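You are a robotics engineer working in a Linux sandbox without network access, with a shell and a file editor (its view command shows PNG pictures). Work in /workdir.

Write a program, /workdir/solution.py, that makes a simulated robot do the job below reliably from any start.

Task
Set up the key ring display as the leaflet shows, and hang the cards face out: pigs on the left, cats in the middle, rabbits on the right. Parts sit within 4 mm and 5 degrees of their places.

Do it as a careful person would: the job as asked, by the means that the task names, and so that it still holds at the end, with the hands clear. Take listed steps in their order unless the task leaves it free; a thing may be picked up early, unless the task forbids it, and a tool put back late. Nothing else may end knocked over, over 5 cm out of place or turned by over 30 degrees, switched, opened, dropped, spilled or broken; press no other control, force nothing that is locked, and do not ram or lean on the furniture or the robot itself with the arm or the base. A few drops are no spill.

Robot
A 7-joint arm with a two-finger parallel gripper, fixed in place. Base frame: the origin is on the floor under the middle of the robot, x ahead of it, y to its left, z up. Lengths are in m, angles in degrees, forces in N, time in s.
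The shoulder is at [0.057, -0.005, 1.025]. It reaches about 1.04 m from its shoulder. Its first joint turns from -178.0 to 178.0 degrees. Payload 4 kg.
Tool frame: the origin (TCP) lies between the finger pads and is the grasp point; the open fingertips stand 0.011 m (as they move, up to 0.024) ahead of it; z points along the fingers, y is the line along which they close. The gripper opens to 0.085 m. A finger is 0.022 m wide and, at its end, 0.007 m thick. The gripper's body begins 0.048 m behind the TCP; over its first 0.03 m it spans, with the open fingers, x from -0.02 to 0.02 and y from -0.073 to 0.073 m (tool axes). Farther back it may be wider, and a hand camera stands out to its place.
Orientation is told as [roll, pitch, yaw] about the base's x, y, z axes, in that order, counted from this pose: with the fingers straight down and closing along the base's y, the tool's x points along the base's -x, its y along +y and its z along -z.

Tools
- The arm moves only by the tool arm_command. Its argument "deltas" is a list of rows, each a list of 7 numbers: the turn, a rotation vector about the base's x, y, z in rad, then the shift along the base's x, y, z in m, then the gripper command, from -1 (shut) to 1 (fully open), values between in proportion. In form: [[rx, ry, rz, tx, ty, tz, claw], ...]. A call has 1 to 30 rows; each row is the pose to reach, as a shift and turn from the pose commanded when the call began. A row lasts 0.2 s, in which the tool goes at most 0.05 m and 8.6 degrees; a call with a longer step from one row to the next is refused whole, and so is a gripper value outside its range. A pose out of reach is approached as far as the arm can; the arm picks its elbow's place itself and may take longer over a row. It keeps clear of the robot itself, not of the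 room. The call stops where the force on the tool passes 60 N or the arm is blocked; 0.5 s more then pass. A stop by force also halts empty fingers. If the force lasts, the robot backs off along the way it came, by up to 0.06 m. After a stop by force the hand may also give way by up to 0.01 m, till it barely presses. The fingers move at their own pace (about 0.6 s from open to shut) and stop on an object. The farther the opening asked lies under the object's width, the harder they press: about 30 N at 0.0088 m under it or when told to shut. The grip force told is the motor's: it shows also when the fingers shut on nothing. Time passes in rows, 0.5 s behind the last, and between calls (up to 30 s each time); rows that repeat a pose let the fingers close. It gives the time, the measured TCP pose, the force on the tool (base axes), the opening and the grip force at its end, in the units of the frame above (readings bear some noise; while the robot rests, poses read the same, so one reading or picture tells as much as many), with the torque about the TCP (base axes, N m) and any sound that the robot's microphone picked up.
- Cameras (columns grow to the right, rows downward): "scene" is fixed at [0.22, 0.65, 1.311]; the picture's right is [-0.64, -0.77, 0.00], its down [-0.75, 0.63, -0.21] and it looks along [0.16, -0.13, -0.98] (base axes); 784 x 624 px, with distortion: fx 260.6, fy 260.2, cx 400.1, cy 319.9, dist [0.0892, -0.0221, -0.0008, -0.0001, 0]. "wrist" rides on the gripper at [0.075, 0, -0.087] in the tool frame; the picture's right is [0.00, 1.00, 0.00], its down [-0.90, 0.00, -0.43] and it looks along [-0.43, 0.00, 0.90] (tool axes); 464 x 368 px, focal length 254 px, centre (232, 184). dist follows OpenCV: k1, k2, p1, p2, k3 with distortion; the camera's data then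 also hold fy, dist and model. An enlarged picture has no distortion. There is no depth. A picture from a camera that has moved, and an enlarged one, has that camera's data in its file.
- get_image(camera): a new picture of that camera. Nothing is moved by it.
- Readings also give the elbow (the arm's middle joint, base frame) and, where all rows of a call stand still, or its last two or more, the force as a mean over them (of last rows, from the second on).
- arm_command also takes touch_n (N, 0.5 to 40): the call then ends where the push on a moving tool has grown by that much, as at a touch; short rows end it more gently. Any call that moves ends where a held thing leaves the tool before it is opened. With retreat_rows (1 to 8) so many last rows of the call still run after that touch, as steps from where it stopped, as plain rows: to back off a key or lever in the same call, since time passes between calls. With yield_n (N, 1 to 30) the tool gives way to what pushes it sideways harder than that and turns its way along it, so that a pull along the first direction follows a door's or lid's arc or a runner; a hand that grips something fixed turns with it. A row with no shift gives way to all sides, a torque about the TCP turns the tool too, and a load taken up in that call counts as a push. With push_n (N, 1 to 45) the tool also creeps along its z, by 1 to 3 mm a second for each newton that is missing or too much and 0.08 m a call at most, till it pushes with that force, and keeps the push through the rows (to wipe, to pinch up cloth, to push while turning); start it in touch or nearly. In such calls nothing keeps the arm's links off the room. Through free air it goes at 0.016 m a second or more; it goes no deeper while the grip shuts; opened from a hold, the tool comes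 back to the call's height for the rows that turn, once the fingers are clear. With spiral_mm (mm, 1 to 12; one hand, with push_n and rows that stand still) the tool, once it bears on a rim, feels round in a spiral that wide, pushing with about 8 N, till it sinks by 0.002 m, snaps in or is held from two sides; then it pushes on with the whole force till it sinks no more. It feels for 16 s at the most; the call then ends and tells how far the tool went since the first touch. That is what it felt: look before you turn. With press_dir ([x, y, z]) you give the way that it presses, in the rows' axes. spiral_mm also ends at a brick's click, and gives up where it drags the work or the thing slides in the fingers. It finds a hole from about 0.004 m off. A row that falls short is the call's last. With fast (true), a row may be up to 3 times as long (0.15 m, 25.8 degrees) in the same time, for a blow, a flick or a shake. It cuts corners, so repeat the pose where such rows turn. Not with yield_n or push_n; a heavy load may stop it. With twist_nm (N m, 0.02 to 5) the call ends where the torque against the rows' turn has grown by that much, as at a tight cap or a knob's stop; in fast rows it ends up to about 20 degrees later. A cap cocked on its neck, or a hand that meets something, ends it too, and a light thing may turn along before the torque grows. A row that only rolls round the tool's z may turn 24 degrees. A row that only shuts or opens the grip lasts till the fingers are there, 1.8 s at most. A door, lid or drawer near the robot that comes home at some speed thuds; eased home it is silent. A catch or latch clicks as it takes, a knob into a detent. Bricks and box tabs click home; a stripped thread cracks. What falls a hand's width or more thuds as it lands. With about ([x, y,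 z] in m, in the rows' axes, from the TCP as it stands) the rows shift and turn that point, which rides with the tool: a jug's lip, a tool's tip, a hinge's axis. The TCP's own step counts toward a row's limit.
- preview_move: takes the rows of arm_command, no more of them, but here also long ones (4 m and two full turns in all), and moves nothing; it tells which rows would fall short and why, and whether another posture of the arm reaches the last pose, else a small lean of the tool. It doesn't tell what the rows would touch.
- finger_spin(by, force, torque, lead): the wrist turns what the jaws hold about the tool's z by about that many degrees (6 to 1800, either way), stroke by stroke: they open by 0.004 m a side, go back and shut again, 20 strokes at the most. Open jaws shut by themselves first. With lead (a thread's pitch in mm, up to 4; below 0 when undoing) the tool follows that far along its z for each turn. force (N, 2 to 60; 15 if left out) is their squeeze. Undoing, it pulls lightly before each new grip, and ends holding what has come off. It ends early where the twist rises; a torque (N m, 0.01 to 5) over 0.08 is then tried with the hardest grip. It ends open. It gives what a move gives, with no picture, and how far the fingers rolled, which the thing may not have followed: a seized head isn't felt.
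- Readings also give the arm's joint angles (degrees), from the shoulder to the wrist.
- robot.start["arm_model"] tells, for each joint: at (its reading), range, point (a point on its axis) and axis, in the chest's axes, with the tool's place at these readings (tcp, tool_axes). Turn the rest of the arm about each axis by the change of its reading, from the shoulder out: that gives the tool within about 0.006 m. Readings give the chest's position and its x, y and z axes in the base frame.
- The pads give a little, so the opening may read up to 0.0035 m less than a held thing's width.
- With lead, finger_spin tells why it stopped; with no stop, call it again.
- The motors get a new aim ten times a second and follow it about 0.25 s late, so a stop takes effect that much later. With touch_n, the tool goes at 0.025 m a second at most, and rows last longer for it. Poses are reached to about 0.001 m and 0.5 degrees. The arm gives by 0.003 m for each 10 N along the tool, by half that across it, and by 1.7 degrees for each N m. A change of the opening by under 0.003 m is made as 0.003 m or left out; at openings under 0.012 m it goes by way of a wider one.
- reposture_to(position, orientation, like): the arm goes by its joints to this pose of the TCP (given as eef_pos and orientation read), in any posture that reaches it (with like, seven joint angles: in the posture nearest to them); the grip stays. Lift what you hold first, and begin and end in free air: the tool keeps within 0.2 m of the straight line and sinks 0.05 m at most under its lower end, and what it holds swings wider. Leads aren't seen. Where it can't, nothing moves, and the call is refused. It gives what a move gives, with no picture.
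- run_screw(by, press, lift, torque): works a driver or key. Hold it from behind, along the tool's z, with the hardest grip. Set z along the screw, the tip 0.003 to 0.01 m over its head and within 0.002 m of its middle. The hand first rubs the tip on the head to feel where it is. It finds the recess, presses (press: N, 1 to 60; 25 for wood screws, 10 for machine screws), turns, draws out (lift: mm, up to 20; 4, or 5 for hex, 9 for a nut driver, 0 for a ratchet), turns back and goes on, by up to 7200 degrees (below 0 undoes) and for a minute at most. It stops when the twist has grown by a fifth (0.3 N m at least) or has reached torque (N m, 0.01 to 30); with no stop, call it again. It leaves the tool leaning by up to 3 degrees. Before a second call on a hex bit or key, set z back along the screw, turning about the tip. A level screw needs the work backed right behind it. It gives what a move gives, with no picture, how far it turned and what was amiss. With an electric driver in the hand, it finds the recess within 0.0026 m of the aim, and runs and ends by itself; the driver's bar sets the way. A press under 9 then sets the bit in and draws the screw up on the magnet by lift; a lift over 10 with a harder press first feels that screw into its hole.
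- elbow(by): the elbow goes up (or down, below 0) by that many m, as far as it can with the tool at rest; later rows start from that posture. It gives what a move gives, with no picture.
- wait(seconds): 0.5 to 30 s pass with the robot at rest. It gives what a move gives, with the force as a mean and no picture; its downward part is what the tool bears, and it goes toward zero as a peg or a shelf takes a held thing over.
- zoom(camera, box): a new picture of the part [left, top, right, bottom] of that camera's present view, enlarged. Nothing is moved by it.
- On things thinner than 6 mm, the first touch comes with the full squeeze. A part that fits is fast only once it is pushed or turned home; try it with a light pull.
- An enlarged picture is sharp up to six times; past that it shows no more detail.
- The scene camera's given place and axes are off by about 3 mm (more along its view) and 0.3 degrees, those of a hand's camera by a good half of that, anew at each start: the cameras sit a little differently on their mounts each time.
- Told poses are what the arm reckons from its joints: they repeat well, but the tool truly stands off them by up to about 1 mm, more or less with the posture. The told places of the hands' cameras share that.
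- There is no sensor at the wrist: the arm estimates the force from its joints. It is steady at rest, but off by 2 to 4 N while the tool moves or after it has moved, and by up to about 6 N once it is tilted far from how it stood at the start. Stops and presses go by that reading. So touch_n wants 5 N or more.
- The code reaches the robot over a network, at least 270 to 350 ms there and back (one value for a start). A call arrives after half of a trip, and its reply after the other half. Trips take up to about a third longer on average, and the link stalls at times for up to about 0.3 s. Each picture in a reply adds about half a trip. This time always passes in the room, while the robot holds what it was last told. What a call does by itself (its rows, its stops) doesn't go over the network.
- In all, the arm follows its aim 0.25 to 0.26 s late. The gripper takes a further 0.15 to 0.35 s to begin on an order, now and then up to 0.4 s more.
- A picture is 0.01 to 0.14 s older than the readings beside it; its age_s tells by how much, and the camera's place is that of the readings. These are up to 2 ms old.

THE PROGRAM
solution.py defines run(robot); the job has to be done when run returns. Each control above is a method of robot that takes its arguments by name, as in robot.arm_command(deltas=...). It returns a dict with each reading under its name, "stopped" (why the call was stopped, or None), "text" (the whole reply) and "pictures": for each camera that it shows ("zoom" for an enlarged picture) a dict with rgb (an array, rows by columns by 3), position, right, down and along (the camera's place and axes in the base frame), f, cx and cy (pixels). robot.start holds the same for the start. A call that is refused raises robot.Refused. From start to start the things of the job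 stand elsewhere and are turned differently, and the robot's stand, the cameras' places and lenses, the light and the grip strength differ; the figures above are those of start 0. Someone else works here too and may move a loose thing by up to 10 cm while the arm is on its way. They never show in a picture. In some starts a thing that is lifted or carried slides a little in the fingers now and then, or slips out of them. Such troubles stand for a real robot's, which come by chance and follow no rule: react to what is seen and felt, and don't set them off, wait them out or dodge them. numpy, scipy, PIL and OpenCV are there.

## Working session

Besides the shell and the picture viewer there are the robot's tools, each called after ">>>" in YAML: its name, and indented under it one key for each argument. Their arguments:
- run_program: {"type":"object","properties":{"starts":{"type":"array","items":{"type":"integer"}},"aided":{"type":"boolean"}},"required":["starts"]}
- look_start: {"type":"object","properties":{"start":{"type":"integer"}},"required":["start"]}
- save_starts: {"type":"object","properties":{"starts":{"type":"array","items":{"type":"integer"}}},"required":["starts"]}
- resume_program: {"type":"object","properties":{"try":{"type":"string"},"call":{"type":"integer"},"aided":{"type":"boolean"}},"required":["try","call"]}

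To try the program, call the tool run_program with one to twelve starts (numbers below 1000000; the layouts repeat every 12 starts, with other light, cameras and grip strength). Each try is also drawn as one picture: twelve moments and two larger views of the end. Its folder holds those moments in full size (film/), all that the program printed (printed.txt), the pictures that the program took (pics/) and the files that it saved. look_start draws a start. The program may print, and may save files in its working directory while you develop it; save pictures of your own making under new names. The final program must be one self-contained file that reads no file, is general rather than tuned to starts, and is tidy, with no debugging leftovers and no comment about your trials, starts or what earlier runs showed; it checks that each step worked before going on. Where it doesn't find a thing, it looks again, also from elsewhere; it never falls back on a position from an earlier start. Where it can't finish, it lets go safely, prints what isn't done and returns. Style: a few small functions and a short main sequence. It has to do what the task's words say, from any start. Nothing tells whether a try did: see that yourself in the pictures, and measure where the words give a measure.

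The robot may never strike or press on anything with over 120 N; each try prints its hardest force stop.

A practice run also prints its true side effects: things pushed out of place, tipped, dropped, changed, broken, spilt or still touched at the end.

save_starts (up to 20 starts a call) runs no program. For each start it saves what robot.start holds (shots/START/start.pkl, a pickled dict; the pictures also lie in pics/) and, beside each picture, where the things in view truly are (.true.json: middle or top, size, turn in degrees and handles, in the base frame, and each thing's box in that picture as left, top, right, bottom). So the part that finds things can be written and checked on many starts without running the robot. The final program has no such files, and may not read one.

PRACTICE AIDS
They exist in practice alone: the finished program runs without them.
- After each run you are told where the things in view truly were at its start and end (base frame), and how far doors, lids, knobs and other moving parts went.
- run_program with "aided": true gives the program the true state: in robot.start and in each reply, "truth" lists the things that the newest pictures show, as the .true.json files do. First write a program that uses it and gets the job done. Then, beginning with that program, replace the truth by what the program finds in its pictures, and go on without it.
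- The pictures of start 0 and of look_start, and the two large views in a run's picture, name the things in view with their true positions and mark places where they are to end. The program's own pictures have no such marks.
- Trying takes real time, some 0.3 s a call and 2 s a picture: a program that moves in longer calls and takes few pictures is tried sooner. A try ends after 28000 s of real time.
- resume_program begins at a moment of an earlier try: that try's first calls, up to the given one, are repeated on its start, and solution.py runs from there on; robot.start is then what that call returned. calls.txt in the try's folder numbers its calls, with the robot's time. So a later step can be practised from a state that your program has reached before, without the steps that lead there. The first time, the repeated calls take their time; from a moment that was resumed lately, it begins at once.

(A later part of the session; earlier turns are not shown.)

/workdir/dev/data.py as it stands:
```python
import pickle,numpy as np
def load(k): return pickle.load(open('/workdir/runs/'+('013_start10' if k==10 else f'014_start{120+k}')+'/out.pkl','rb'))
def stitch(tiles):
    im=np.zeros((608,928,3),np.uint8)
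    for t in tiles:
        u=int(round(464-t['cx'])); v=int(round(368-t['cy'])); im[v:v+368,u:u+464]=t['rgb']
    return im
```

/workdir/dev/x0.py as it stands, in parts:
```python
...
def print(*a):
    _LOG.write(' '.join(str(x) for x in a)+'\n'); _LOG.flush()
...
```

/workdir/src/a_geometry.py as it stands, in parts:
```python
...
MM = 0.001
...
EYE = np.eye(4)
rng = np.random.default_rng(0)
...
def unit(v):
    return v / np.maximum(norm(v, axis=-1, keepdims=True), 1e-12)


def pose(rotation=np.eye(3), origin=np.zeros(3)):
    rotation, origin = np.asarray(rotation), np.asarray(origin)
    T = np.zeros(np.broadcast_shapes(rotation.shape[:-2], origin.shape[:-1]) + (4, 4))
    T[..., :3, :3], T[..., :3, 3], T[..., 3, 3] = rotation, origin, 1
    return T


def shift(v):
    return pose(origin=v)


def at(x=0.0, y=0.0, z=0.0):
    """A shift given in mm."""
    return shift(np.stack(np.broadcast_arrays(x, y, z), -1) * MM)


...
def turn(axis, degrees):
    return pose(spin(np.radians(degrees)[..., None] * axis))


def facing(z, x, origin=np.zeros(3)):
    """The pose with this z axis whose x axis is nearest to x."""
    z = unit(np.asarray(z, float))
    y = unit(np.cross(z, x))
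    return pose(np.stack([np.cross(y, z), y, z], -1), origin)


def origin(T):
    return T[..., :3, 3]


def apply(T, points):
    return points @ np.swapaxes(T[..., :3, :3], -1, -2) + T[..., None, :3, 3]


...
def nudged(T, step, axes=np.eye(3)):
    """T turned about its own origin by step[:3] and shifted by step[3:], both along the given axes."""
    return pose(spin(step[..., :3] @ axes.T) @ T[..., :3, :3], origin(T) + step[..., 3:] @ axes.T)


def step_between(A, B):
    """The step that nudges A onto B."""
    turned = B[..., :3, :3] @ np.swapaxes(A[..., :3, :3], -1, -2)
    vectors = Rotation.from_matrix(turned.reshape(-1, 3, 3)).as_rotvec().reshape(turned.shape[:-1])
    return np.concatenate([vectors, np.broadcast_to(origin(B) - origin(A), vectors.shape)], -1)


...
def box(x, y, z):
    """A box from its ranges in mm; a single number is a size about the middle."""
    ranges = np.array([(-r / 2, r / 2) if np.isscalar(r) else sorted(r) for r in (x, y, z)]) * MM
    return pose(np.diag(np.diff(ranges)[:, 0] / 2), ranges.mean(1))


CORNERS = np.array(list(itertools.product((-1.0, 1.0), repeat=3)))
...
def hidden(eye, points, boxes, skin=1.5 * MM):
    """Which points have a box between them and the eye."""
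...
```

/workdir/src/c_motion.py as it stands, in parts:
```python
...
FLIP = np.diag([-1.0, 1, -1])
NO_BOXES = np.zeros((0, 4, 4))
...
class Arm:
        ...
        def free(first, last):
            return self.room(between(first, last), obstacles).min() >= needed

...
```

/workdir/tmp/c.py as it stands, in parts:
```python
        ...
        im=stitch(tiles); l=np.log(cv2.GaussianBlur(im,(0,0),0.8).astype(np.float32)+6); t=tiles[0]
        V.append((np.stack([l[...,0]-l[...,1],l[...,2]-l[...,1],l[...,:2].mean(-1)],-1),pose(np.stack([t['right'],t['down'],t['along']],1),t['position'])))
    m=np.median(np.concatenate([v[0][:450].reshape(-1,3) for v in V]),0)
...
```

View /workdir/tmp/a.png

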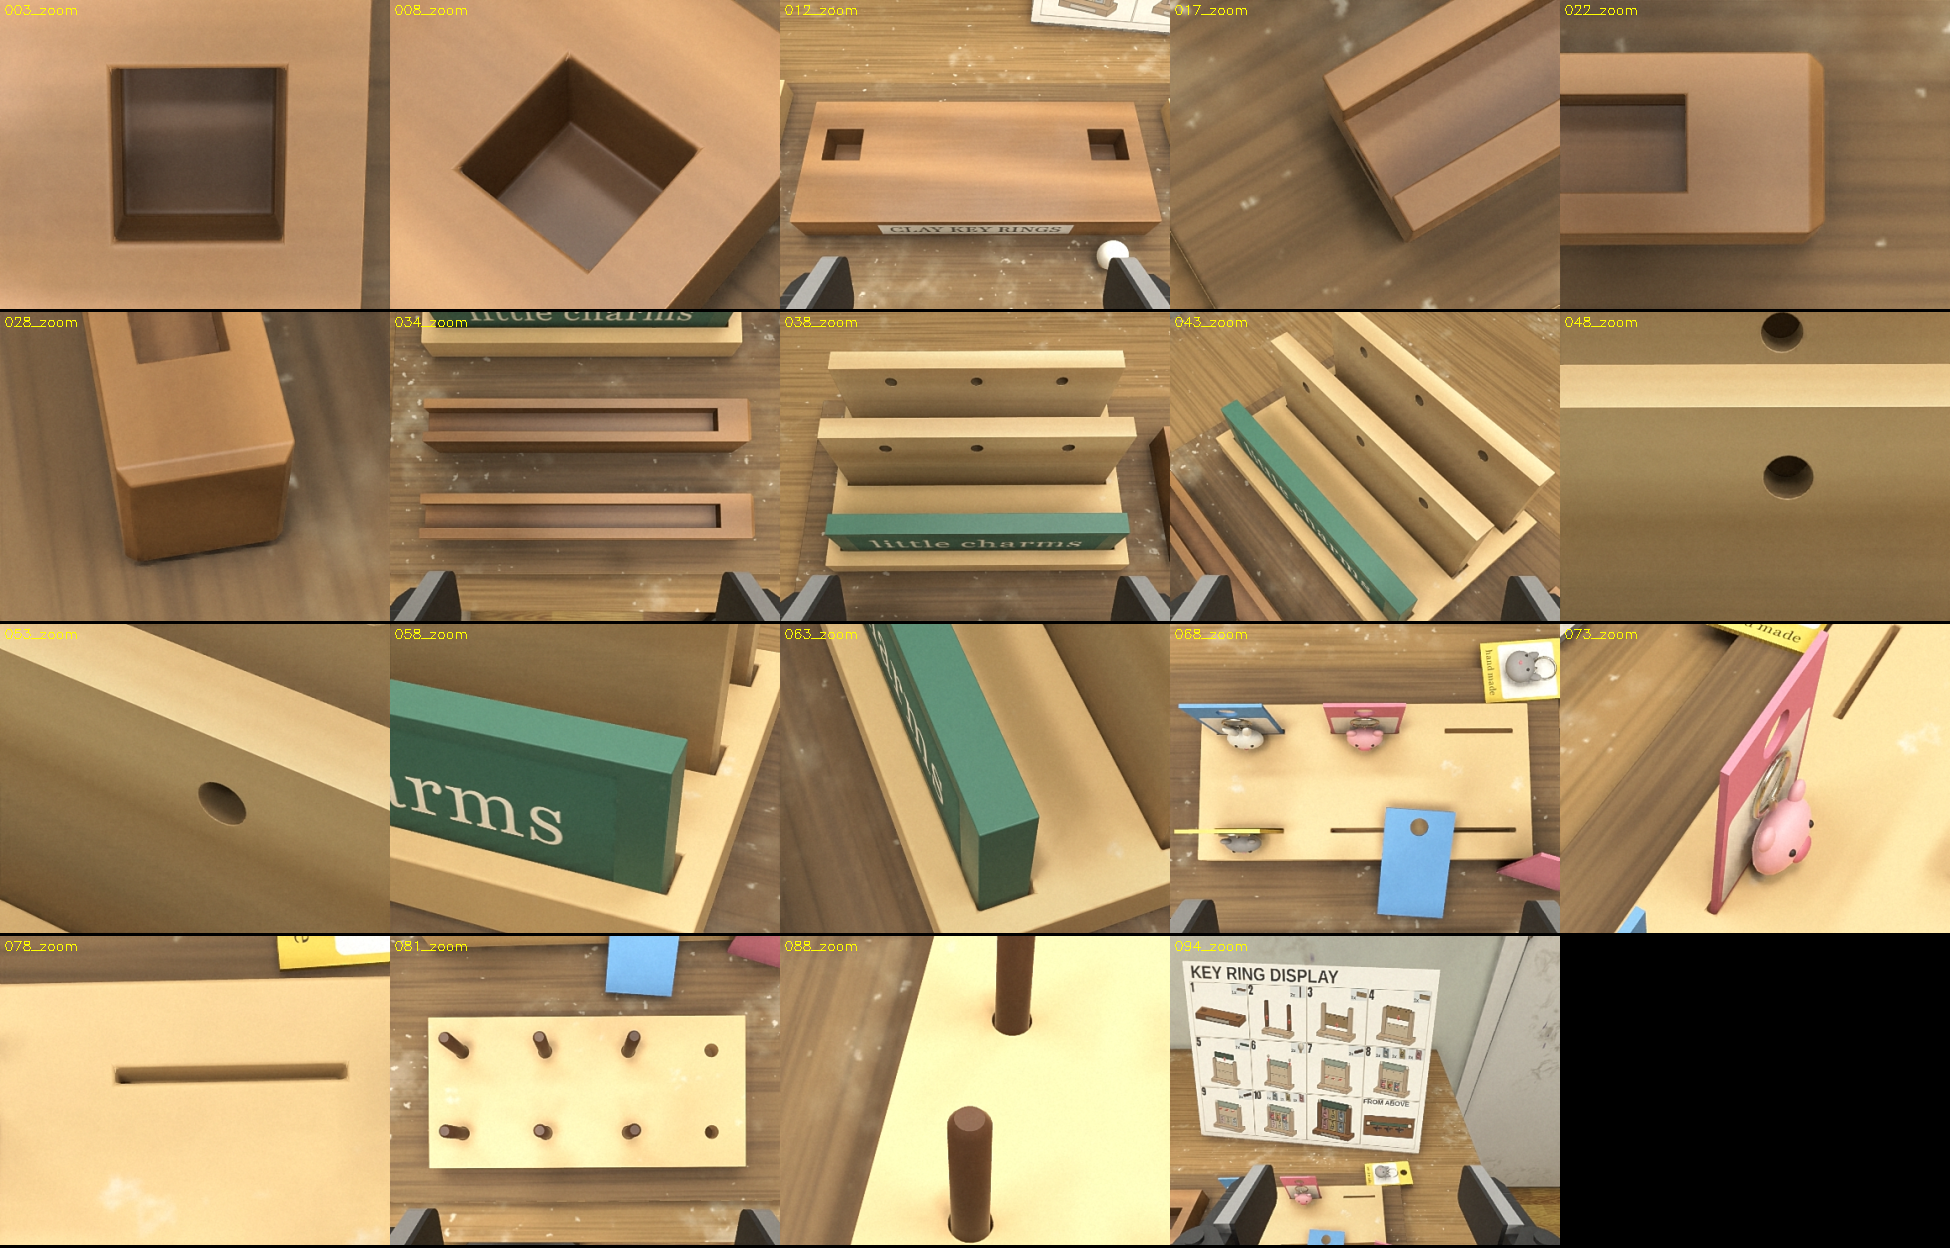

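```bash
cd /workdir && cat > src/d_shapes.py <<'EOF'
# ---------------------------------------------------------------- shapes

class Shape:
    """What a thing looks like and the room it takes, built up from pieces given in mm."""

    def __init__(self, name, grain):
        self.name, self.grain = name, grain * MM
        self.edges = np.zeros((0, 4, 3))    # middle, extent, normals of the faces on its two sides
        self.rounded = np.zeros(0, bool)    # such an edge shows only on the outline
        self.spots = np.zeros((0, 2, 3))    # middle, normal times area
        self.colours = np.zeros(0, "U12")
        self.boxes = self.screens = NO_BOXES

    def edge(self, first, last, left, right, rounded=False, weight=1):
        count = int(np.ceil(norm(last - first) / self.grain))
        step = (last - first) / count
        rows = [[first + (i + 0.5) * step, weight * step, left, right] for i in range(count)]
        self.edges, self.rounded = np.concatenate([self.edges, rows]), np.append(self.rounded, [rounded] * count)

    def paint(self, middles, areas, colour):
        self.spots = np.concatenate([self.spots, np.stack(np.broadcast_arrays(middles, areas), 1)])
        self.colours = np.append(self.colours, [colour] * len(middles))

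    def face(self, middle, u, v, colour, weight=1):
        """Paint the rectangle middle +- u +- v, which faces along u x v."""
        counts = [int(np.ceil(norm(side) / self.grain)) for side in (u, v)]
        grid = np.array(list(itertools.product(*[(2 * np.arange(n) + 1) / n - 1 for n in counts])))
        self.paint(middle + grid @ np.array([u, v]), 4 * weight * np.cross(u, v) / len(grid), colour)

    def solid(self, *boxes, screen=True):
        self.boxes = np.concatenate([self.boxes, boxes])
        self.screens = np.concatenate([self.screens, boxes]) if screen else self.screens
        return self

    def block(self, body, colour, solid=True):
        middle, sides = origin(body), body[:3, :3].T
        for u, v, w in (np.roll(sides, k, 0) for k in range(3)):
            for s, t in itertools.product((-1, 1), repeat=2):
                self.edge(middle + s * v + t * w - u, middle + s * v + t * w + u, unit(s * v), unit(t * w))
            for s in (-1, 1):
                self.face(middle + s * w, s * u, v, colour)
        return self.solid(body) if solid else self

    def line(self, points, normal, weight=1):
        points = np.array(points) * MM
        for first, last in zip(points, points[1:]):
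            self.edge(first, last, normal, normal, weight=weight)
        return self

    def mark(self, place, width, height, colour=None, round=False, weight=1):
        """An outline in the xy plane of place, such as a label or the rim of a hole, and the colour within it."""
        angles = np.radians(np.arange(0, 361, 22.5) if round else np.arange(45, 406, 90))
        rim = np.stack([width * np.cos(angles), height * np.sin(angles), 0 * angles], 1) * (0.51 if round else 0.7071)
        self.line(apply(place, rim * MM) / MM, place[:3, 2], weight)
        if colour:
            kept = np.abs(apply(inv(place @ box(width, height, 1)), self.spots[:, 0])).max(1) > 1
            self.spots, self.colours = self.spots[kept], self.colours[kept]
            half = MM * (0.35 if round else 0.5)
            self.face(origin(place), place[:3, 0] * width * half, place[:3, 1] * height * half, colour, weight)
        return self

    def turned(self, profile, colour, rounded=False):
        """A body turned about z; its profile lists radius and height from the bottom up."""
        profile = np.array(profile) * MM
        slopes = unit(np.diff(profile, axis=0))[:, ::-1] * [1, -1]

        def around(point, degrees):
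            return np.array([point[0] * np.cos(np.radians(degrees)), point[0] * np.sin(np.radians(degrees)), point[1]])

        for angle, (i, slope) in itertools.product(range(0, 360, 20), enumerate(slopes)):
            low, high = profile[i], profile[i + 1]
            self.edge(around(low, angle), around(high, angle), around(slope, angle - 10), around(slope, angle + 10), True)
            if i:
                self.edge(around(low, angle - 10), around(low, angle + 10), around(slopes[i - 1], angle),
                          around(slope, angle), rounded)
            if angle % 60 == 0:
                count = int(np.ceil(norm(high - low) / self.grain / 2))
                middles = [around(low + (high - low) * (k + 0.5) / count, angle + 20 * k) for k in range(count)]
                area = norm(high - low) * (low[0] + high[0]) * np.pi / 6 / count
                self.paint(np.array(middles), area * np.array([around(slope, angle + 20 * k) for k in range(count)]), colour)
        return self


def joined(*pieces):
    """One shape out of (shape, pose) pairs."""
    whole = Shape(pieces[0][0].name, 0)
    for shape, T in pieces:
        for name in ("edges", "spots"):
            rows = getattr(shape, name) @ T[:3, :3].T
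            rows[:, 0] += origin(T)
            setattr(whole, name, np.concatenate([getattr(whole, name), rows]))
        whole.rounded, whole.colours = np.append(whole.rounded, shape.rounded), np.append(whole.colours, shape.colours)
        whole.boxes = np.concatenate([whole.boxes, T @ shape.boxes])
        whole.screens = np.concatenate([whole.screens, T @ shape.screens])
    return whole


EOF
cat > src/f_vision.py <<'EOF'
# ---------------------------------------------------------------- seeing

# Ranges of hue (degrees), saturation and lightness, on log scales in which the bench top is the reference.
COLOURS = {
    "pink": [(-18, 45), (0.17, 2), (-2, 2)], "yellow": [(-105, -68), (0.46, 3), (-1.2, 2)],
    "blue": [(115, 170), (0.17, 2), (-2, 2)], "green": [(-185, -135), (0.15, 2), (-3, 2)],
    "white": [(-999, 999), (-1, 0.15), (-0.25, 2)], "grey": [(-999, 999), (-1, 0.24), (-2, 2)],
    "red wood": [(-49.5, -25), (0.17, 0.7), (-3, 2)], "pale wood": [(-100, -56), (0.14, 0.55), (-0.6, 2)],
    "bright wood": [(-100, -56), (0.14, 0.45), (0.24, 2)], "dark": [(-999, 999), (-1, 3), (-5, -0.45)]}
SOFTNESS = (3, 0.04, 0.1)
WHITE_FROM_BENCH = np.array([-0.19, 0.28, 0], np.float32)


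def tones(rgb):
    """Red and blue against green, and lightness, on log scales."""
    logs = np.log(cv2.GaussianBlur(np.float32(rgb), (0, 0), 0.8) + 6)
    return cv2.transform(logs, np.float32([[1, -1, 0], [0, -1, 1], [0.5, 0.5, 0]]))


class View:
    """A picture without distortion and its camera, with maps of edges and colours that are made when asked for."""

    def __init__(self, rgb, camera, f, centre, white):
        self.rgb, self.camera, self.f, self.centre = cv2.GaussianBlur(np.float32(rgb), (0, 0), 0.7), camera, f, centre
        self.eye, self.size = origin(camera), np.array(rgb.shape[1::-1])
        red, blue, light = cv2.split(tones(rgb) - white)
        self.features = np.degrees(np.arctan2(blue, red)), np.hypot(red, blue), light
        self.free, self.maps = np.ones(light.shape, np.float32), {}

    def pixels(self, points):
        local = (points - self.eye) @ self.camera[:3, :3]
        return local[..., :2] / np.maximum(local[..., 2:], 0.02) * self.f + self.centre

    def rays(self, pixels):
        return np.append((pixels - self.centre) / self.f, np.ones((len(pixels), 1)), 1) @ self.camera[:3, :3].T

    def cover(self, boxes):
        """Leave out what lies within the outlines of these boxes."""
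        for corners in self.pixels(apply(boxes, CORNERS)):
            cv2.fillConvexPoly(self.free, cv2.convexHull(np.int32(corners.round())), 0)
        self.maps = {}

    def edge_map(self):
        """Edge strength from 0 to 1, as a vector at twice the angle across the edge."""
        level = cv2.blur(self.rgb.mean(2), (7, 7))[..., None] + 40
        gx, gy = (cv2.Sobel(self.rgb, -1, *order, scale=0.125) / level for order in ((1, 0), (0, 1)))
        doubled = np.dstack([(gx * gx - gy * gy).sum(2), 2 * (gx * gy).sum(2)])
        return doubled / (np.hypot(*cv2.split(doubled))[..., None] + 0.05 ** 2)

    def colour_map(self, colour):
        """From 1, where the colour is, down to -0.6."""
        inside = [np.minimum(feature - low, high - feature) / soft
                  for feature, (low, high), soft in zip(self.features, COLOURS[colour], SOFTNESS)]
        return np.clip(np.min(inside, 0), -0.6, 1)[..., None]

    def map(self, name, blur=0):
        if (name, blur) not in self.maps:
            if blur:
                found = cv2.GaussianBlur(self.map(name), (0, 0), blur).reshape(self.map(name).shape)
            else:
                found = (self.edge_map() if name == "edges" else self.colour_map(name)) * self.free[..., None]
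            found[[0, -1]], found[:, [0, -1]] = 0, 0
            self.maps[name, blur] = found
        return self.maps[name, blur]

    def read(self, image, pixels):
        column, row = (np.clip(pixels[..., k] + 0.5, 0, self.size[k] - 1).astype(np.intp) for k in (0, 1))
        return image.reshape(-1, *image.shape[2:]).take(row * self.size[0] + column, 0)


def showing(shape, sight, rows=slice(None)):
    """Which edges show; sight leads from their middles to the eye, in the shape's own axes."""
    left, right = ((sight * shape.edges[rows, k]).sum(-1) > 0 for k in (2, 3))
    return np.where(shape.rounded[rows], left != right, left | right)


def project(view, poses, points):
    """Pixels of the same points for many poses."""
    cameras = np.float32((inv(view.camera) @ poses)[:, :3].reshape(-1, 4))
    local = (cameras @ np.float32(np.append(points, np.ones((len(points), 1)), 1).T)).reshape(len(poses), 3, -1)
    scaled = local[:, :2] * (np.float32(view.f) / np.maximum(local[:, 2:], 0.02))
    return np.moveaxis(scaled + np.float32(view.centre)[:, None], 1, 2)


def match(shape, poses, views, vague):
    """How well colours and edges of the shape agree with the views at each pose, for poses vague by so many m."""
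    score = np.zeros(len(poses))
    rows = slice(None, None, 1 + np.count_nonzero(~shape.rounded) // 260)
    edges, area = shape.edges[rows], norm(shape.spots[:, 1], axis=1).sum()
    for view in views:
        eyes = ((view.eye - origin(poses))[:, None] @ poses[:, :3, :3])[:, 0]
        distance = norm(eyes, axis=1, keepdims=True)
        blur = 2 ** int(np.clip(np.round(np.log2(vague * view.f / np.median(distance))), 0, 4))
        spots = project(view, poses, shape.spots[:, 0])
        seen = np.maximum(eyes @ shape.spots[:, 1].T - (shape.spots[:, 0] * shape.spots[:, 1]).sum(1), 0) / distance
        for colour in set(shape.colours):
            these = shape.colours == colour
            found = view.read(view.map(colour.lstrip("-"), blur // 2), spots[:, these])[..., 0]
            score += (found * seen[:, these]).sum(1) * (-3 if colour[0] == "-" else 3) / area
        first, last = (project(view, poses, edges[:, 0] + s * edges[:, 1] / 2) for s in (-1, 1))
        du, dv = np.moveaxis(last - first, -1, 0)
        found, length = view.read(view.map("edges", blur), (first + last) / 2), np.hypot(du, dv) + 1e-6
        along = (found[..., 0] * (dv * dv - du * du) - found[..., 1] * 2 * du * dv) / length
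        left, right = (eyes @ edges[:, k].T > (edges[:, 0] * edges[:, k]).sum(1) for k in (2, 3))
        shown = np.where(shape.rounded[rows], left != right, left | right)
        total = (norm(edges[:, 1], axis=1) * np.where(shape.rounded[rows], 0.12, 1)).sum()
        score += (along * shown).sum(1) * distance[:, 0] / view.f * 2.5 * blur ** 0.6 / total
    return score


def climb(shape, starts, views, spread, axes=np.eye(3), rounds=7, crowd=70):
    """From each start, the best matching pose within about spread (a step), by the cross-entropy method."""
    best, root = np.zeros((len(starts), 1, 6)), np.tile(np.eye(6), (len(starts), 1, 1))
    middle = best
    for vague in np.geomspace(max(spread[3:].max() / 2, 0.7 * MM), 0.5 * MM, rounds):
        steps = np.concatenate([best, middle + rng.normal(size=(len(starts), crowd, 6)) @ root], 1)
        poses = nudged(starts[:, None], steps * spread, axes)
        score = match(shape, poses.reshape(-1, 4, 4), views, vague).reshape(len(starts), -1) - 0.004 * (steps ** 2).sum(2)
        elite = np.take_along_axis(steps, np.argsort(-score)[:, :crowd // 7, None], 1)
        away, best, middle = elite - middle, elite[:, :1], elite.mean(1, keepdims=True)
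        scatter = 0.75 * np.swapaxes(away, 1, 2) @ away / away.shape[1] + 0.2 * np.swapaxes(root, 1, 2) @ root
        root = np.swapaxes(np.linalg.cholesky(scatter), 1, 2)
    return nudged(starts, best[:, 0] * spread, axes), score.max(1)


def in_sight(view, points, screens):
    pixels = view.pixels(points)
    inside = (pixels > 4).all(1) & (pixels < view.size - 4).all(1)
    return inside & (view.read(view.free, pixels) > 0) & ~hidden(view.eye, points, screens)


def edge_misses(shape, T, view, screens, reach):
    """For the edges in sight: middles, directions across them in the picture, pixels off to the picture's nearest
    edge within reach (m), how strong that edge is, and their lengths."""
    middles, extents = apply(T, shape.edges[:, 0]), shape.edges[:, 1] @ T[:3, :3].T
    shown = showing(shape, (view.eye - middles) @ T[:3, :3])
    shown[shown] = in_sight(view, middles[shown], np.concatenate([screens, T @ shape.screens]))
    middles, extents = middles[shown], extents[shown]
    pixels = view.pixels(middles)
    along = view.pixels(middles + extents) - pixels
    across, reach = unit(along[:, ::-1] * [1, -1]), max(reach * view.f / norm(view.eye - origin(T)), 1.2)
    offsets = np.arange(-np.ceil(1.5 * reach) - 1, np.ceil(1.5 * reach) + 1.1, 0.5)
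    if not shown.any():
        return middles, across, *np.zeros((3, 0))
    grid = np.float32(pixels[:, None] + across[:, None] * offsets[:, None])
    profile = sum(cv2.remap(view.rgb, grid + np.float32(k * unit(along)[:, None]), None, cv2.INTER_LINEAR)
                  for k in (-1.5, 0, 1.5)) / 3
    slope = norm(profile[:, 2:] - profile[:, :-2], axis=2)
    strength = 1 - 1 / (1 + (slope / (profile[:, 1:-1].mean(2) + 40) / 0.03) ** 2)
    before, here, after = slope[:, :-2], slope[:, 1:-1], slope[:, 2:]
    peaks = (here >= before) * (here > after) * strength[:, 1:-1]
    pick = np.arange(len(peaks)), (peaks * here ** 0.5 * np.exp(-(offsets[2:-2] / reach) ** 2)).argmax(1)
    fine = 0.25 * (after - before)[pick] / np.maximum((2 * here - before - after)[pick], 1e-6)
    return middles, across, offsets[2:-2][pick[1]] + np.clip(fine, -0.5, 0.5), peaks[pick], norm(along, axis=1) / reach


def refine(shape, T, views, spread, axes=np.eye(3), screens=NO_BOXES, prior=None):
    """T moved onto the edges in the views, and held near prior as far as spread says."""
    prior = T if prior is None else prior
    for reach in np.array([1.5, 1, 0.7, 0.5, 0.4, 0.4]) * MM:
        from_prior = (step_between(prior, T).reshape(2, 3) @ axes).ravel()
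        rows, misses = [np.diag(1 / spread)], [-from_prior / spread]
        for view in views:
            middles, across, off, strength, length = edge_misses(shape, T, view, screens, reach)
            moved = apply(nudged(T, np.eye(6) * 1e-5, axes) @ inv(T), middles)
            slopes = ((view.pixels(moved) - view.pixels(middles)) * across).sum(2).T / 1e-5
            scale = max(reach * view.f / norm(view.eye - origin(T)), 1.2)
            weight = np.sqrt(strength * np.minimum(length / 8, 1) / (1 + (off / scale / 0.4) ** 2)) / 0.7
            rows.append(slopes * weight[:, None])
            misses.append(off * weight)
        T = nudged(T, np.linalg.lstsq(np.concatenate(rows), np.concatenate(misses), rcond=None)[0], axes)
    return T


def agreement(shape, T, views, screens=NO_BOXES):
    """The shares of the edges and of the colours in sight that the views bear out, and how much is in sight."""
    edges, colours = np.full(2, 1e-9), np.full(2, 1e-12)
    for view in views:
        _, _, off, strength, length = edge_misses(shape, T, view, screens, 0.6 * MM)
        scale = max(0.6 * MM * view.f / norm(view.eye - origin(T)), 1.2)
        edges += (length * strength * np.exp(-(off / scale) ** 2)).sum(), length.sum() + 1e-6
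        middles = apply(T, shape.spots[:, 0])
        seen = np.maximum((unit(view.eye - middles) * (shape.spots[:, 1] @ T[:3, :3].T)).sum(1), 0)
        seen *= in_sight(view, middles, np.concatenate([screens, T @ shape.screens]))
        for colour in set(shape.colours):
            these = shape.colours == colour
            found = view.read(view.map(colour.lstrip("-")), view.pixels(middles[these]))[:, 0] > 0
            colours += (seen[these] * (found != (colour[0] == "-"))).sum(), seen[these].sum() + 1e-10
    return edges[0] / edges[1], colours[0] / colours[1], colours[1] / norm(shape.spots[:, 1], axis=1).sum()


def leeway(tilt, yaw, across, up):
    """A spread: degrees about the level axes and the upright one, mm along them."""
    return np.concatenate([np.radians([tilt, tilt, yaw]), np.array([across, across, up]) * MM])


EOF
cat > src/e_kit.py <<'EOF'
# ---------------------------------------------------------------- the kit
# Each part has the axes it will have in the display: x to the right, y to the back, z up.

FRONT = turn(X, 90)
COLUMNS = (-58, 0, 58)


def plinth():
    shape = Shape("plinth", 12).block(box(280, 115, (0, 30)), "red wood")
    for x in (-110, 110):
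        shape.mark(at(x, 12.5, 30), 31, 31, weight=3)
    return shape.mark(at(0, -57.5, 15) @ FRONT, 150, 20, "grey")


def post():
    shape = Shape("post", 9).block(box(30, 30, (2, 222)), "red wood")
    return shape.line([(15, 8.25, 222), (15, 8.25, 20), (15, -8.25, 20), (15, -8.25, 222)], X)


def panel():
    shape = Shape("panel", 10).block(box(206, 15, (0, 84)), "pale wood")
    for x in COLUMNS:
        shape.mark(at(x, -7.5, 70) @ FRONT, 8.5, 8.5, "dark", round=True, weight=3)
    return shape


def header():
    return Shape("header", 9).block(box(206, 15, (0, 52)), "green")


def card(colour):
    shape = Shape(colour + " card", 4).block(box(46, 3, 76), colour)
    shape.mark(at(0, -1.5, -6) @ FRONT, 41, 42, "-" + colour)
    for face in (FRONT, inv(FRONT)):
        shape.mark(at(0, 0, 28) @ face @ at(z=1.5), 12, 12, "-" + colour, round=True, weight=2)
    return shape


PLINTH, POST, PANEL, HEADER = plinth(), post(), panel(), header()
CARDS = [card(colour) for colour in ("pink", "yellow", "blue")]
PEG = Shape("peg", 4).turned([(0, -25), (3, -25), (4, -23.5), (4, 23.5), (3, 25), (0, 25)], "dark")
RACK = Shape("rack", 12).block(box(226, 150, (0, 20)), "pale wood")
CARD_BLOCK = Shape("card block", 10).block(box(220, 105, (0, 18)), "pale wood")
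PEG_BLOCK = Shape("peg block", 10).block(box(200, 95, (0, 20)), "pale wood")
EOF
cat > dev/lib.py <<'EOF'
import sys,glob,json,pickle,time
sys.path.insert(0,'/workdir/dev')
for f in sorted(glob.glob('/workdir/src/*.py')): exec(compile(open(f).read(),f,'exec'))
np.set_printoptions(linewidth=200,suppress=True,precision=2)
def fileview(f,white=np.float32([-0.02,-0.01,4.9]),corr=EYE):
    j=json.load(open(f[:-4]+'.json')); return picview(dict(j,rgb=cv2.imread(f)[...,::-1]),white,corr)
def picview(j,white=np.float32([-0.02,-0.01,4.9]),corr=EYE):
    C=facing(j['along'],j['right'],j['position'])@corr
    v=View(j['rgb'],C,j['f'],np.array([j['cx'],j['cy']])-0.5,white); v.raw=j['rgb']; return v
def draw(v,items,k=1,screens=NO_BOXES):
    im=cv2.resize(np.ascontiguousarray(np.uint8(getattr(v,'raw',v.rgb))[...,::-1]),None,fx=k,fy=k,interpolation=cv2.INTER_CUBIC)
    for s,T in items:
        m=apply(T,s.edges[:,0]); e=s.edges[:,1]@T[:3,:3].T; e=unit(e)*np.minimum(norm(e,axis=1),0.008)[:,None]
        ok=showing(s,(v.eye-m)@T[:3,:3])&~hidden(v.eye,m,np.concatenate([screens,T@s.screens]))
        for a,b in zip((v.pixels(m-e/4)[ok]+0.5)*k-0.5,(v.pixels(m+e/4)[ok]+0.5)*k-0.5):
            if abs(a).max()<5000: cv2.line(im,tuple(np.int32(a*16)),tuple(np.int32(b*16)),(255,0,0) if 'blue' not in s.name else (0,0,255),1,cv2.LINE_AA,4)
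    return im
def rect(v,T,xr,yr,n=460):
    """plane z=0 of T, mm ranges, with ticks"""
    s=max(xr[1]-xr[0],yr[1]-yr[0])/n
    x,y=np.meshgrid(xr[0]+s*np.arange(n),yr[1]-s*np.arange(n))
    p=v.pixels(apply(T,np.stack([x,y,0*x],-1).reshape(-1,3)*MM)).reshape(n,n,2)
    im=cv2.remap(np.ascontiguousarray(v.raw[...,::-1]),np.float32(p),None,cv2.INTER_CUBIC)
    g=[t for t in (2,5,10,20,50) if t/s>=36][0]
    for t in np.arange(-400,400,g):
        u=int(round((t-xr[0])/s)); w=int(round((yr[1]-t)/s))
        if 0<=u<n: im[::3,u]=(255,0,0); cv2.putText(im,str(t),(u+1,10),0,0.35,(255,255,0),1)
        if 0<=w<n: im[w,::3]=(255,0,0); cv2.putText(im,str(t),(1,w-1),0,0.35,(255,255,0),1)
    return im
def mont(I,cols,out='/workdir/tmp/a.png'):
    h=max(i.shape[0] for i in I); w=max(i.shape[1] for i in I)
    I=[cv2.copyMakeBorder(i,0,h-i.shape[0]+2,0,w-i.shape[1]+2,0) for i in I]
    while len(I)%cols: I.append(np.zeros_like(I[0]))
    cv2.imwrite(out,np.vstack([np.hstack(I[i:i+cols]) for i in range(0,len(I),cols)]))
EOF
cat > tmp/m.py <<'EOF'
exec(open('dev/lib.py').read())
P=lambda n: fileview(f'runs/015_start2/pics/{n:03d}_zoom.png')
F=shift(np.array([0.289,0.477,0.749]))@turn(Z,-45)
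I=[]
def fit(s,T,v,sp=leeway(0.2,1,3,2)):
    T0=T; t=time.time()
    T=climb(s,T[None],v,sp)[0][0]; T=refine(s,T,v,sp,prior=T0); print(s.name,origin(inv(F)@T)/MM,np.degrees(step_between(T0,T)[:3]),np.array(agreement(s,T,v)),round(time.time()-t,2)); return T
v=P(12); T=fit(PLINTH,F@at(0,57,0),[v]); I+=[rect(v,T@at(0,-57.5)@FRONT,(-90,90),(-40,60))]
v=P(3); T=fit(PLINTH,T,[v],leeway(0.01,0.01,1,0.01)); I+=[rect(v,T@at(z=30),(90,145),(-15,40))]
v=P(8); T=fit(PLINTH,T,[v],leeway(0.01,0.01,1,0.01)); I+=[rect(v,T@at(0,28,0)@FRONT,(90,135),(-5,40))]
lie=turn(Y,-90)
v=P(34); T=fit(POST,F@at(-179,-127,15)@lie,[v]); T0=T
v=P(22); T=fit(POST,T0,[v],leeway(0.01,0.01,1,0.01)); I+=[rect(v,T@at(15)@turn(Y,90),(-35,5),(-20,20))]
v=P(28); T=fit(POST,T0,[v],leeway(0.01,0.01,1,0.01)); I+=[rect(v,T@at(0,-8.25)@FRONT,(-5,35),(15,55))]
v=P(17); T=fit(POST,T0,[v],leeway(0.01,0.01,1,0.01)); I+=[rect(v,T@at(0,0,222),(-20,20),(-20,20))]
v=P(38); T=fit(PANEL,F@at(-295.6,73.5,6),[v]); I+=[rect(v,T@at(0,-7.5)@FRONT,(-70,10),(20,100))]; T0=T
v=P(48); I+=[rect(v,T@at(0,-7.5)@FRONT,(45,75),(58,88))]
v=P(38); T=fit(HEADER,F@at(-295.6,18.5,6),[v]); I+=[rect(v,T@at(0,-7.5)@FRONT,(-110,110),(-80,100))]
v=P(58); I+=[rect(v,T@at(0,-7.5)@FRONT,(50,115),(0,65))]
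v=P(68); I+=[rect(v,F@at(295,75.7,18),(-120,120),(-120,120))]
v=P(81); I+=[rect(v,F@at(290,-89,20),(-110,110),(-110,110))]
mont(I,4)
EOF
python3 tmp/m.py
```

```text
plinth [ 1.06 57.15 -3.42] [-0.15  0.21  0.09] [0.91 0.59 0.33] 0.08
plinth [ 0.08 56.34 -3.42] [ 0.  0. -0.] [0.94 0.83 0.04] 0.06
plinth [-1.29 58.79 -3.42] [-0. -0.  0.] [0.85 0.55 0.05] 0.06
post [-177.96 -126.47   10.75] [-0.11  0.01  0.18] [0.93 0.64 0.23] 0.05
post [-178.67 -126.45   10.75] [-0.  0. -0.] [0.86 0.93 0.04] 0.05
post [-179.37 -125.59   10.75] [-0.  0.  0.] [0.69 0.31 0.05] 0.05
post [-178.44 -127.54   10.75] [-0.  0.  0.] [0.85 0.46 0.04] 0.06
panel [-293.97   73.7     3.14] [ 0.1  -0.07  0.11] [0.76 1.   0.24] 0.06
header [-293.84   18.33    3.02] [-0.09  0.11  0.13] [0.69 0.51 0.2 ] 0.06
```

View /workdir/tmp/a.png

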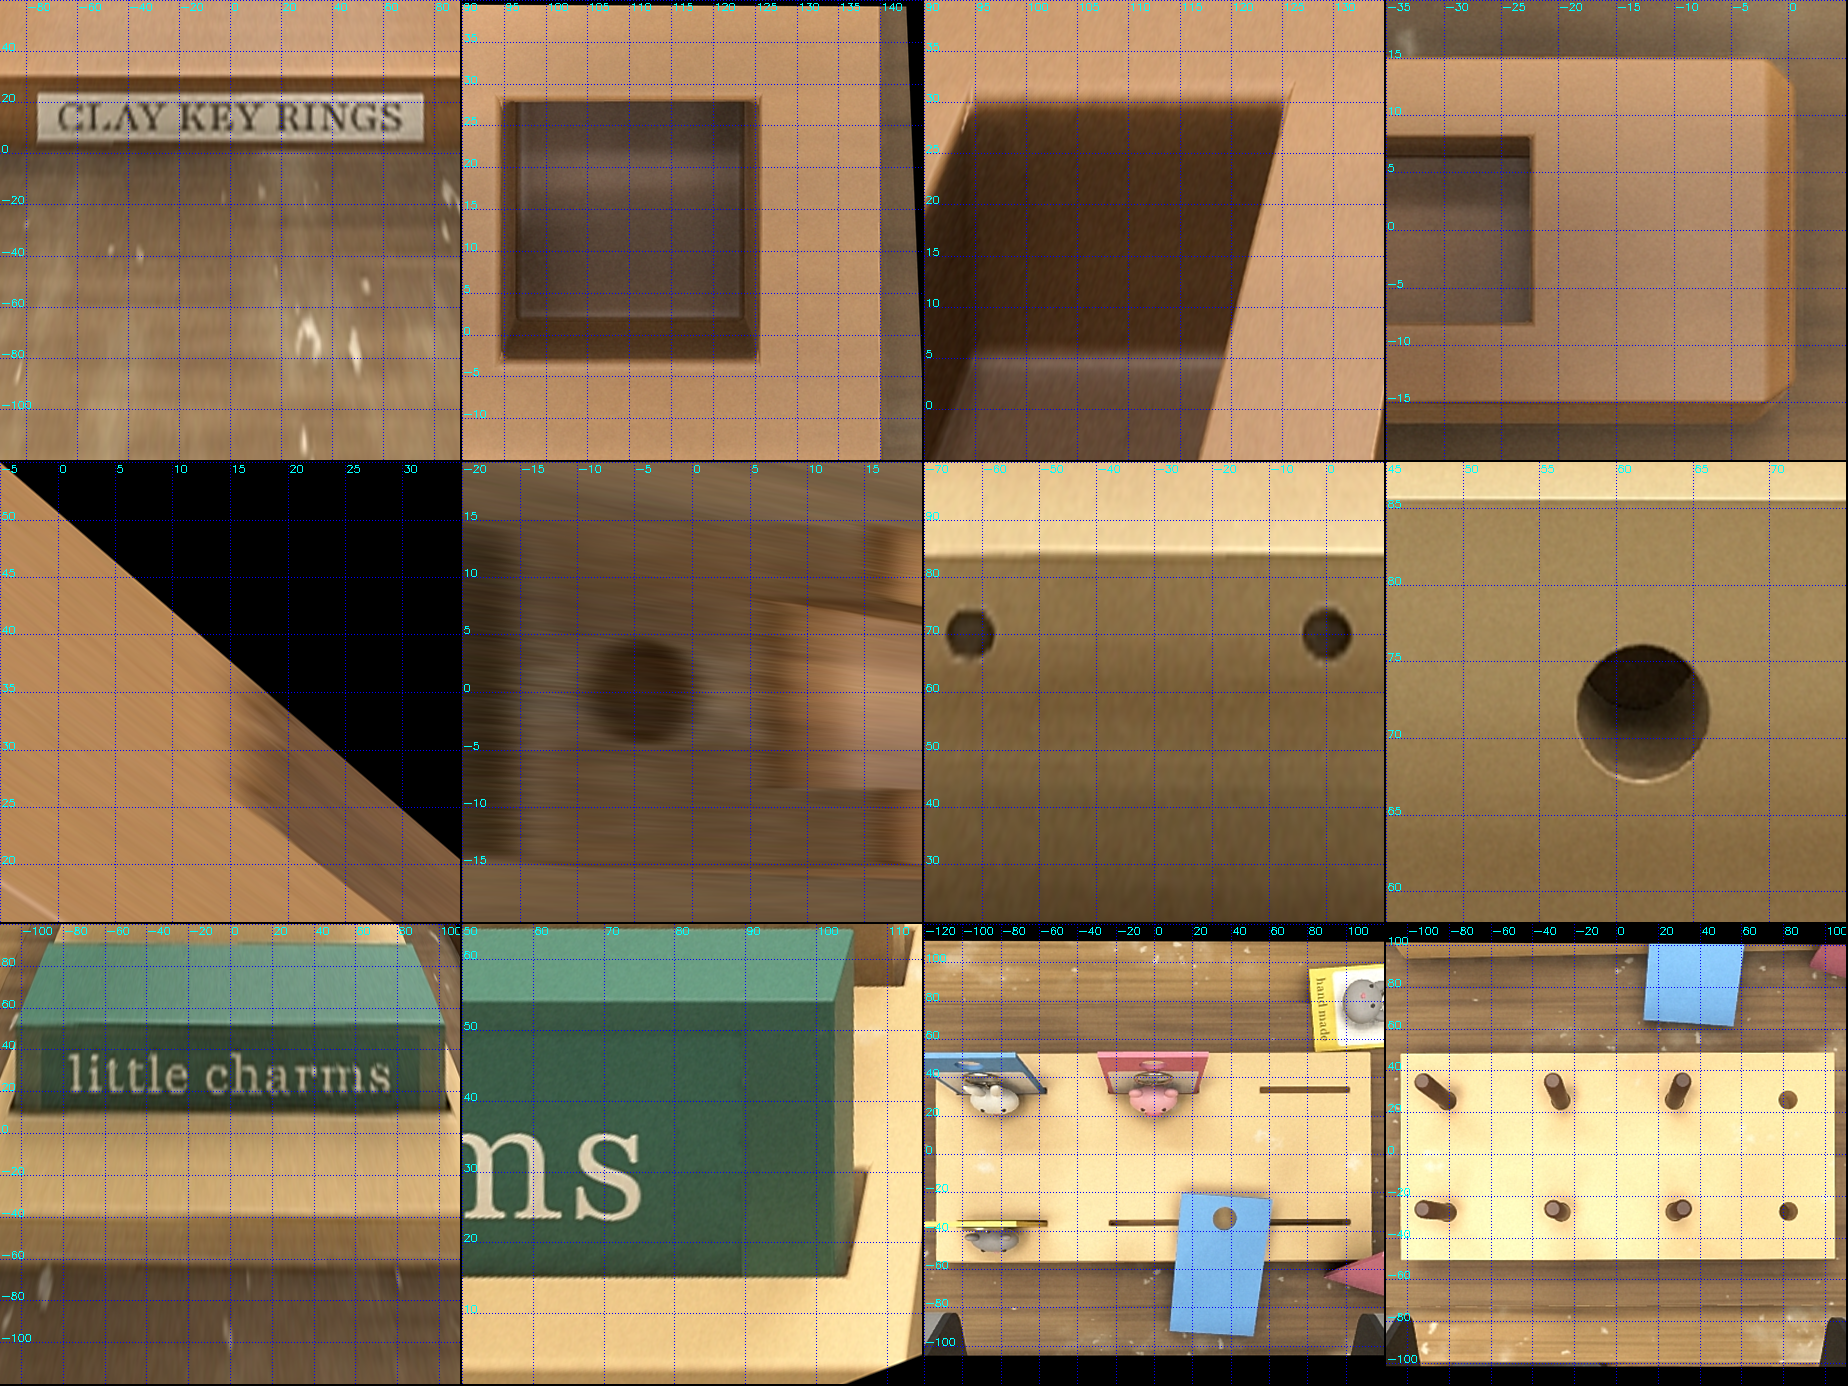

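```bash
cd /workdir
cat > tmp/m.py <<'EOF'
exec(open('dev/lib.py').read())
from data import *
def toolof(r): return pose(Rotation.from_euler("xyz", r["orientation"], degrees=True).as_matrix()@FLIP,r['eef_pos'])
I=[]
for k in (2,7):
  o=load(k)
  for ts,r in o['fing']:
    w=r['width']/2/MM; T=toolof(r); v=picview(ts[1]); print(r['width'],(inv(T)@v.camera)[:3].ravel().round(4).tolist())
    I.append(rect(v,T@at(11)@facing(X,Y),(w-12,w+38),(-22,28)))
mont(I,3)
EOF
python3 tmp/m.py
```

```text
0.0852 [-0.0002, -0.903, -0.4296, 0.0751, 1.0, -0.0003, 0.0, -0.0002, -0.0002, -0.4296, 0.903, -0.0864]
0.0461 [-0.0002, -0.903, -0.4296, 0.075, 1.0, -0.0003, 0.0, -0.0002, -0.0002, -0.4296, 0.903, -0.0864]
0.0204 [-0.0002, -0.903, -0.4296, 0.0751, 1.0, -0.0003, 0.0, -0.0002, -0.0002, -0.4296, 0.903, -0.0864]
0.0852 [0.0004, -0.9024, -0.4309, 0.0751, 1.0, 0.0002, 0.0006, -0.0002, -0.0004, -0.4309, 0.9024, -0.0871]
0.0464 [0.0004, -0.9024, -0.4309, 0.0751, 1.0, 0.0002, 0.0006, -0.0002, -0.0004, -0.4309, 0.9024, -0.0871]
0.0204 [0.0004, -0.9024, -0.4309, 0.0751, 1.0, 0.0002, 0.0006, -0.0002, -0.0004, -0.4309, 0.9024, -0.0871]
```

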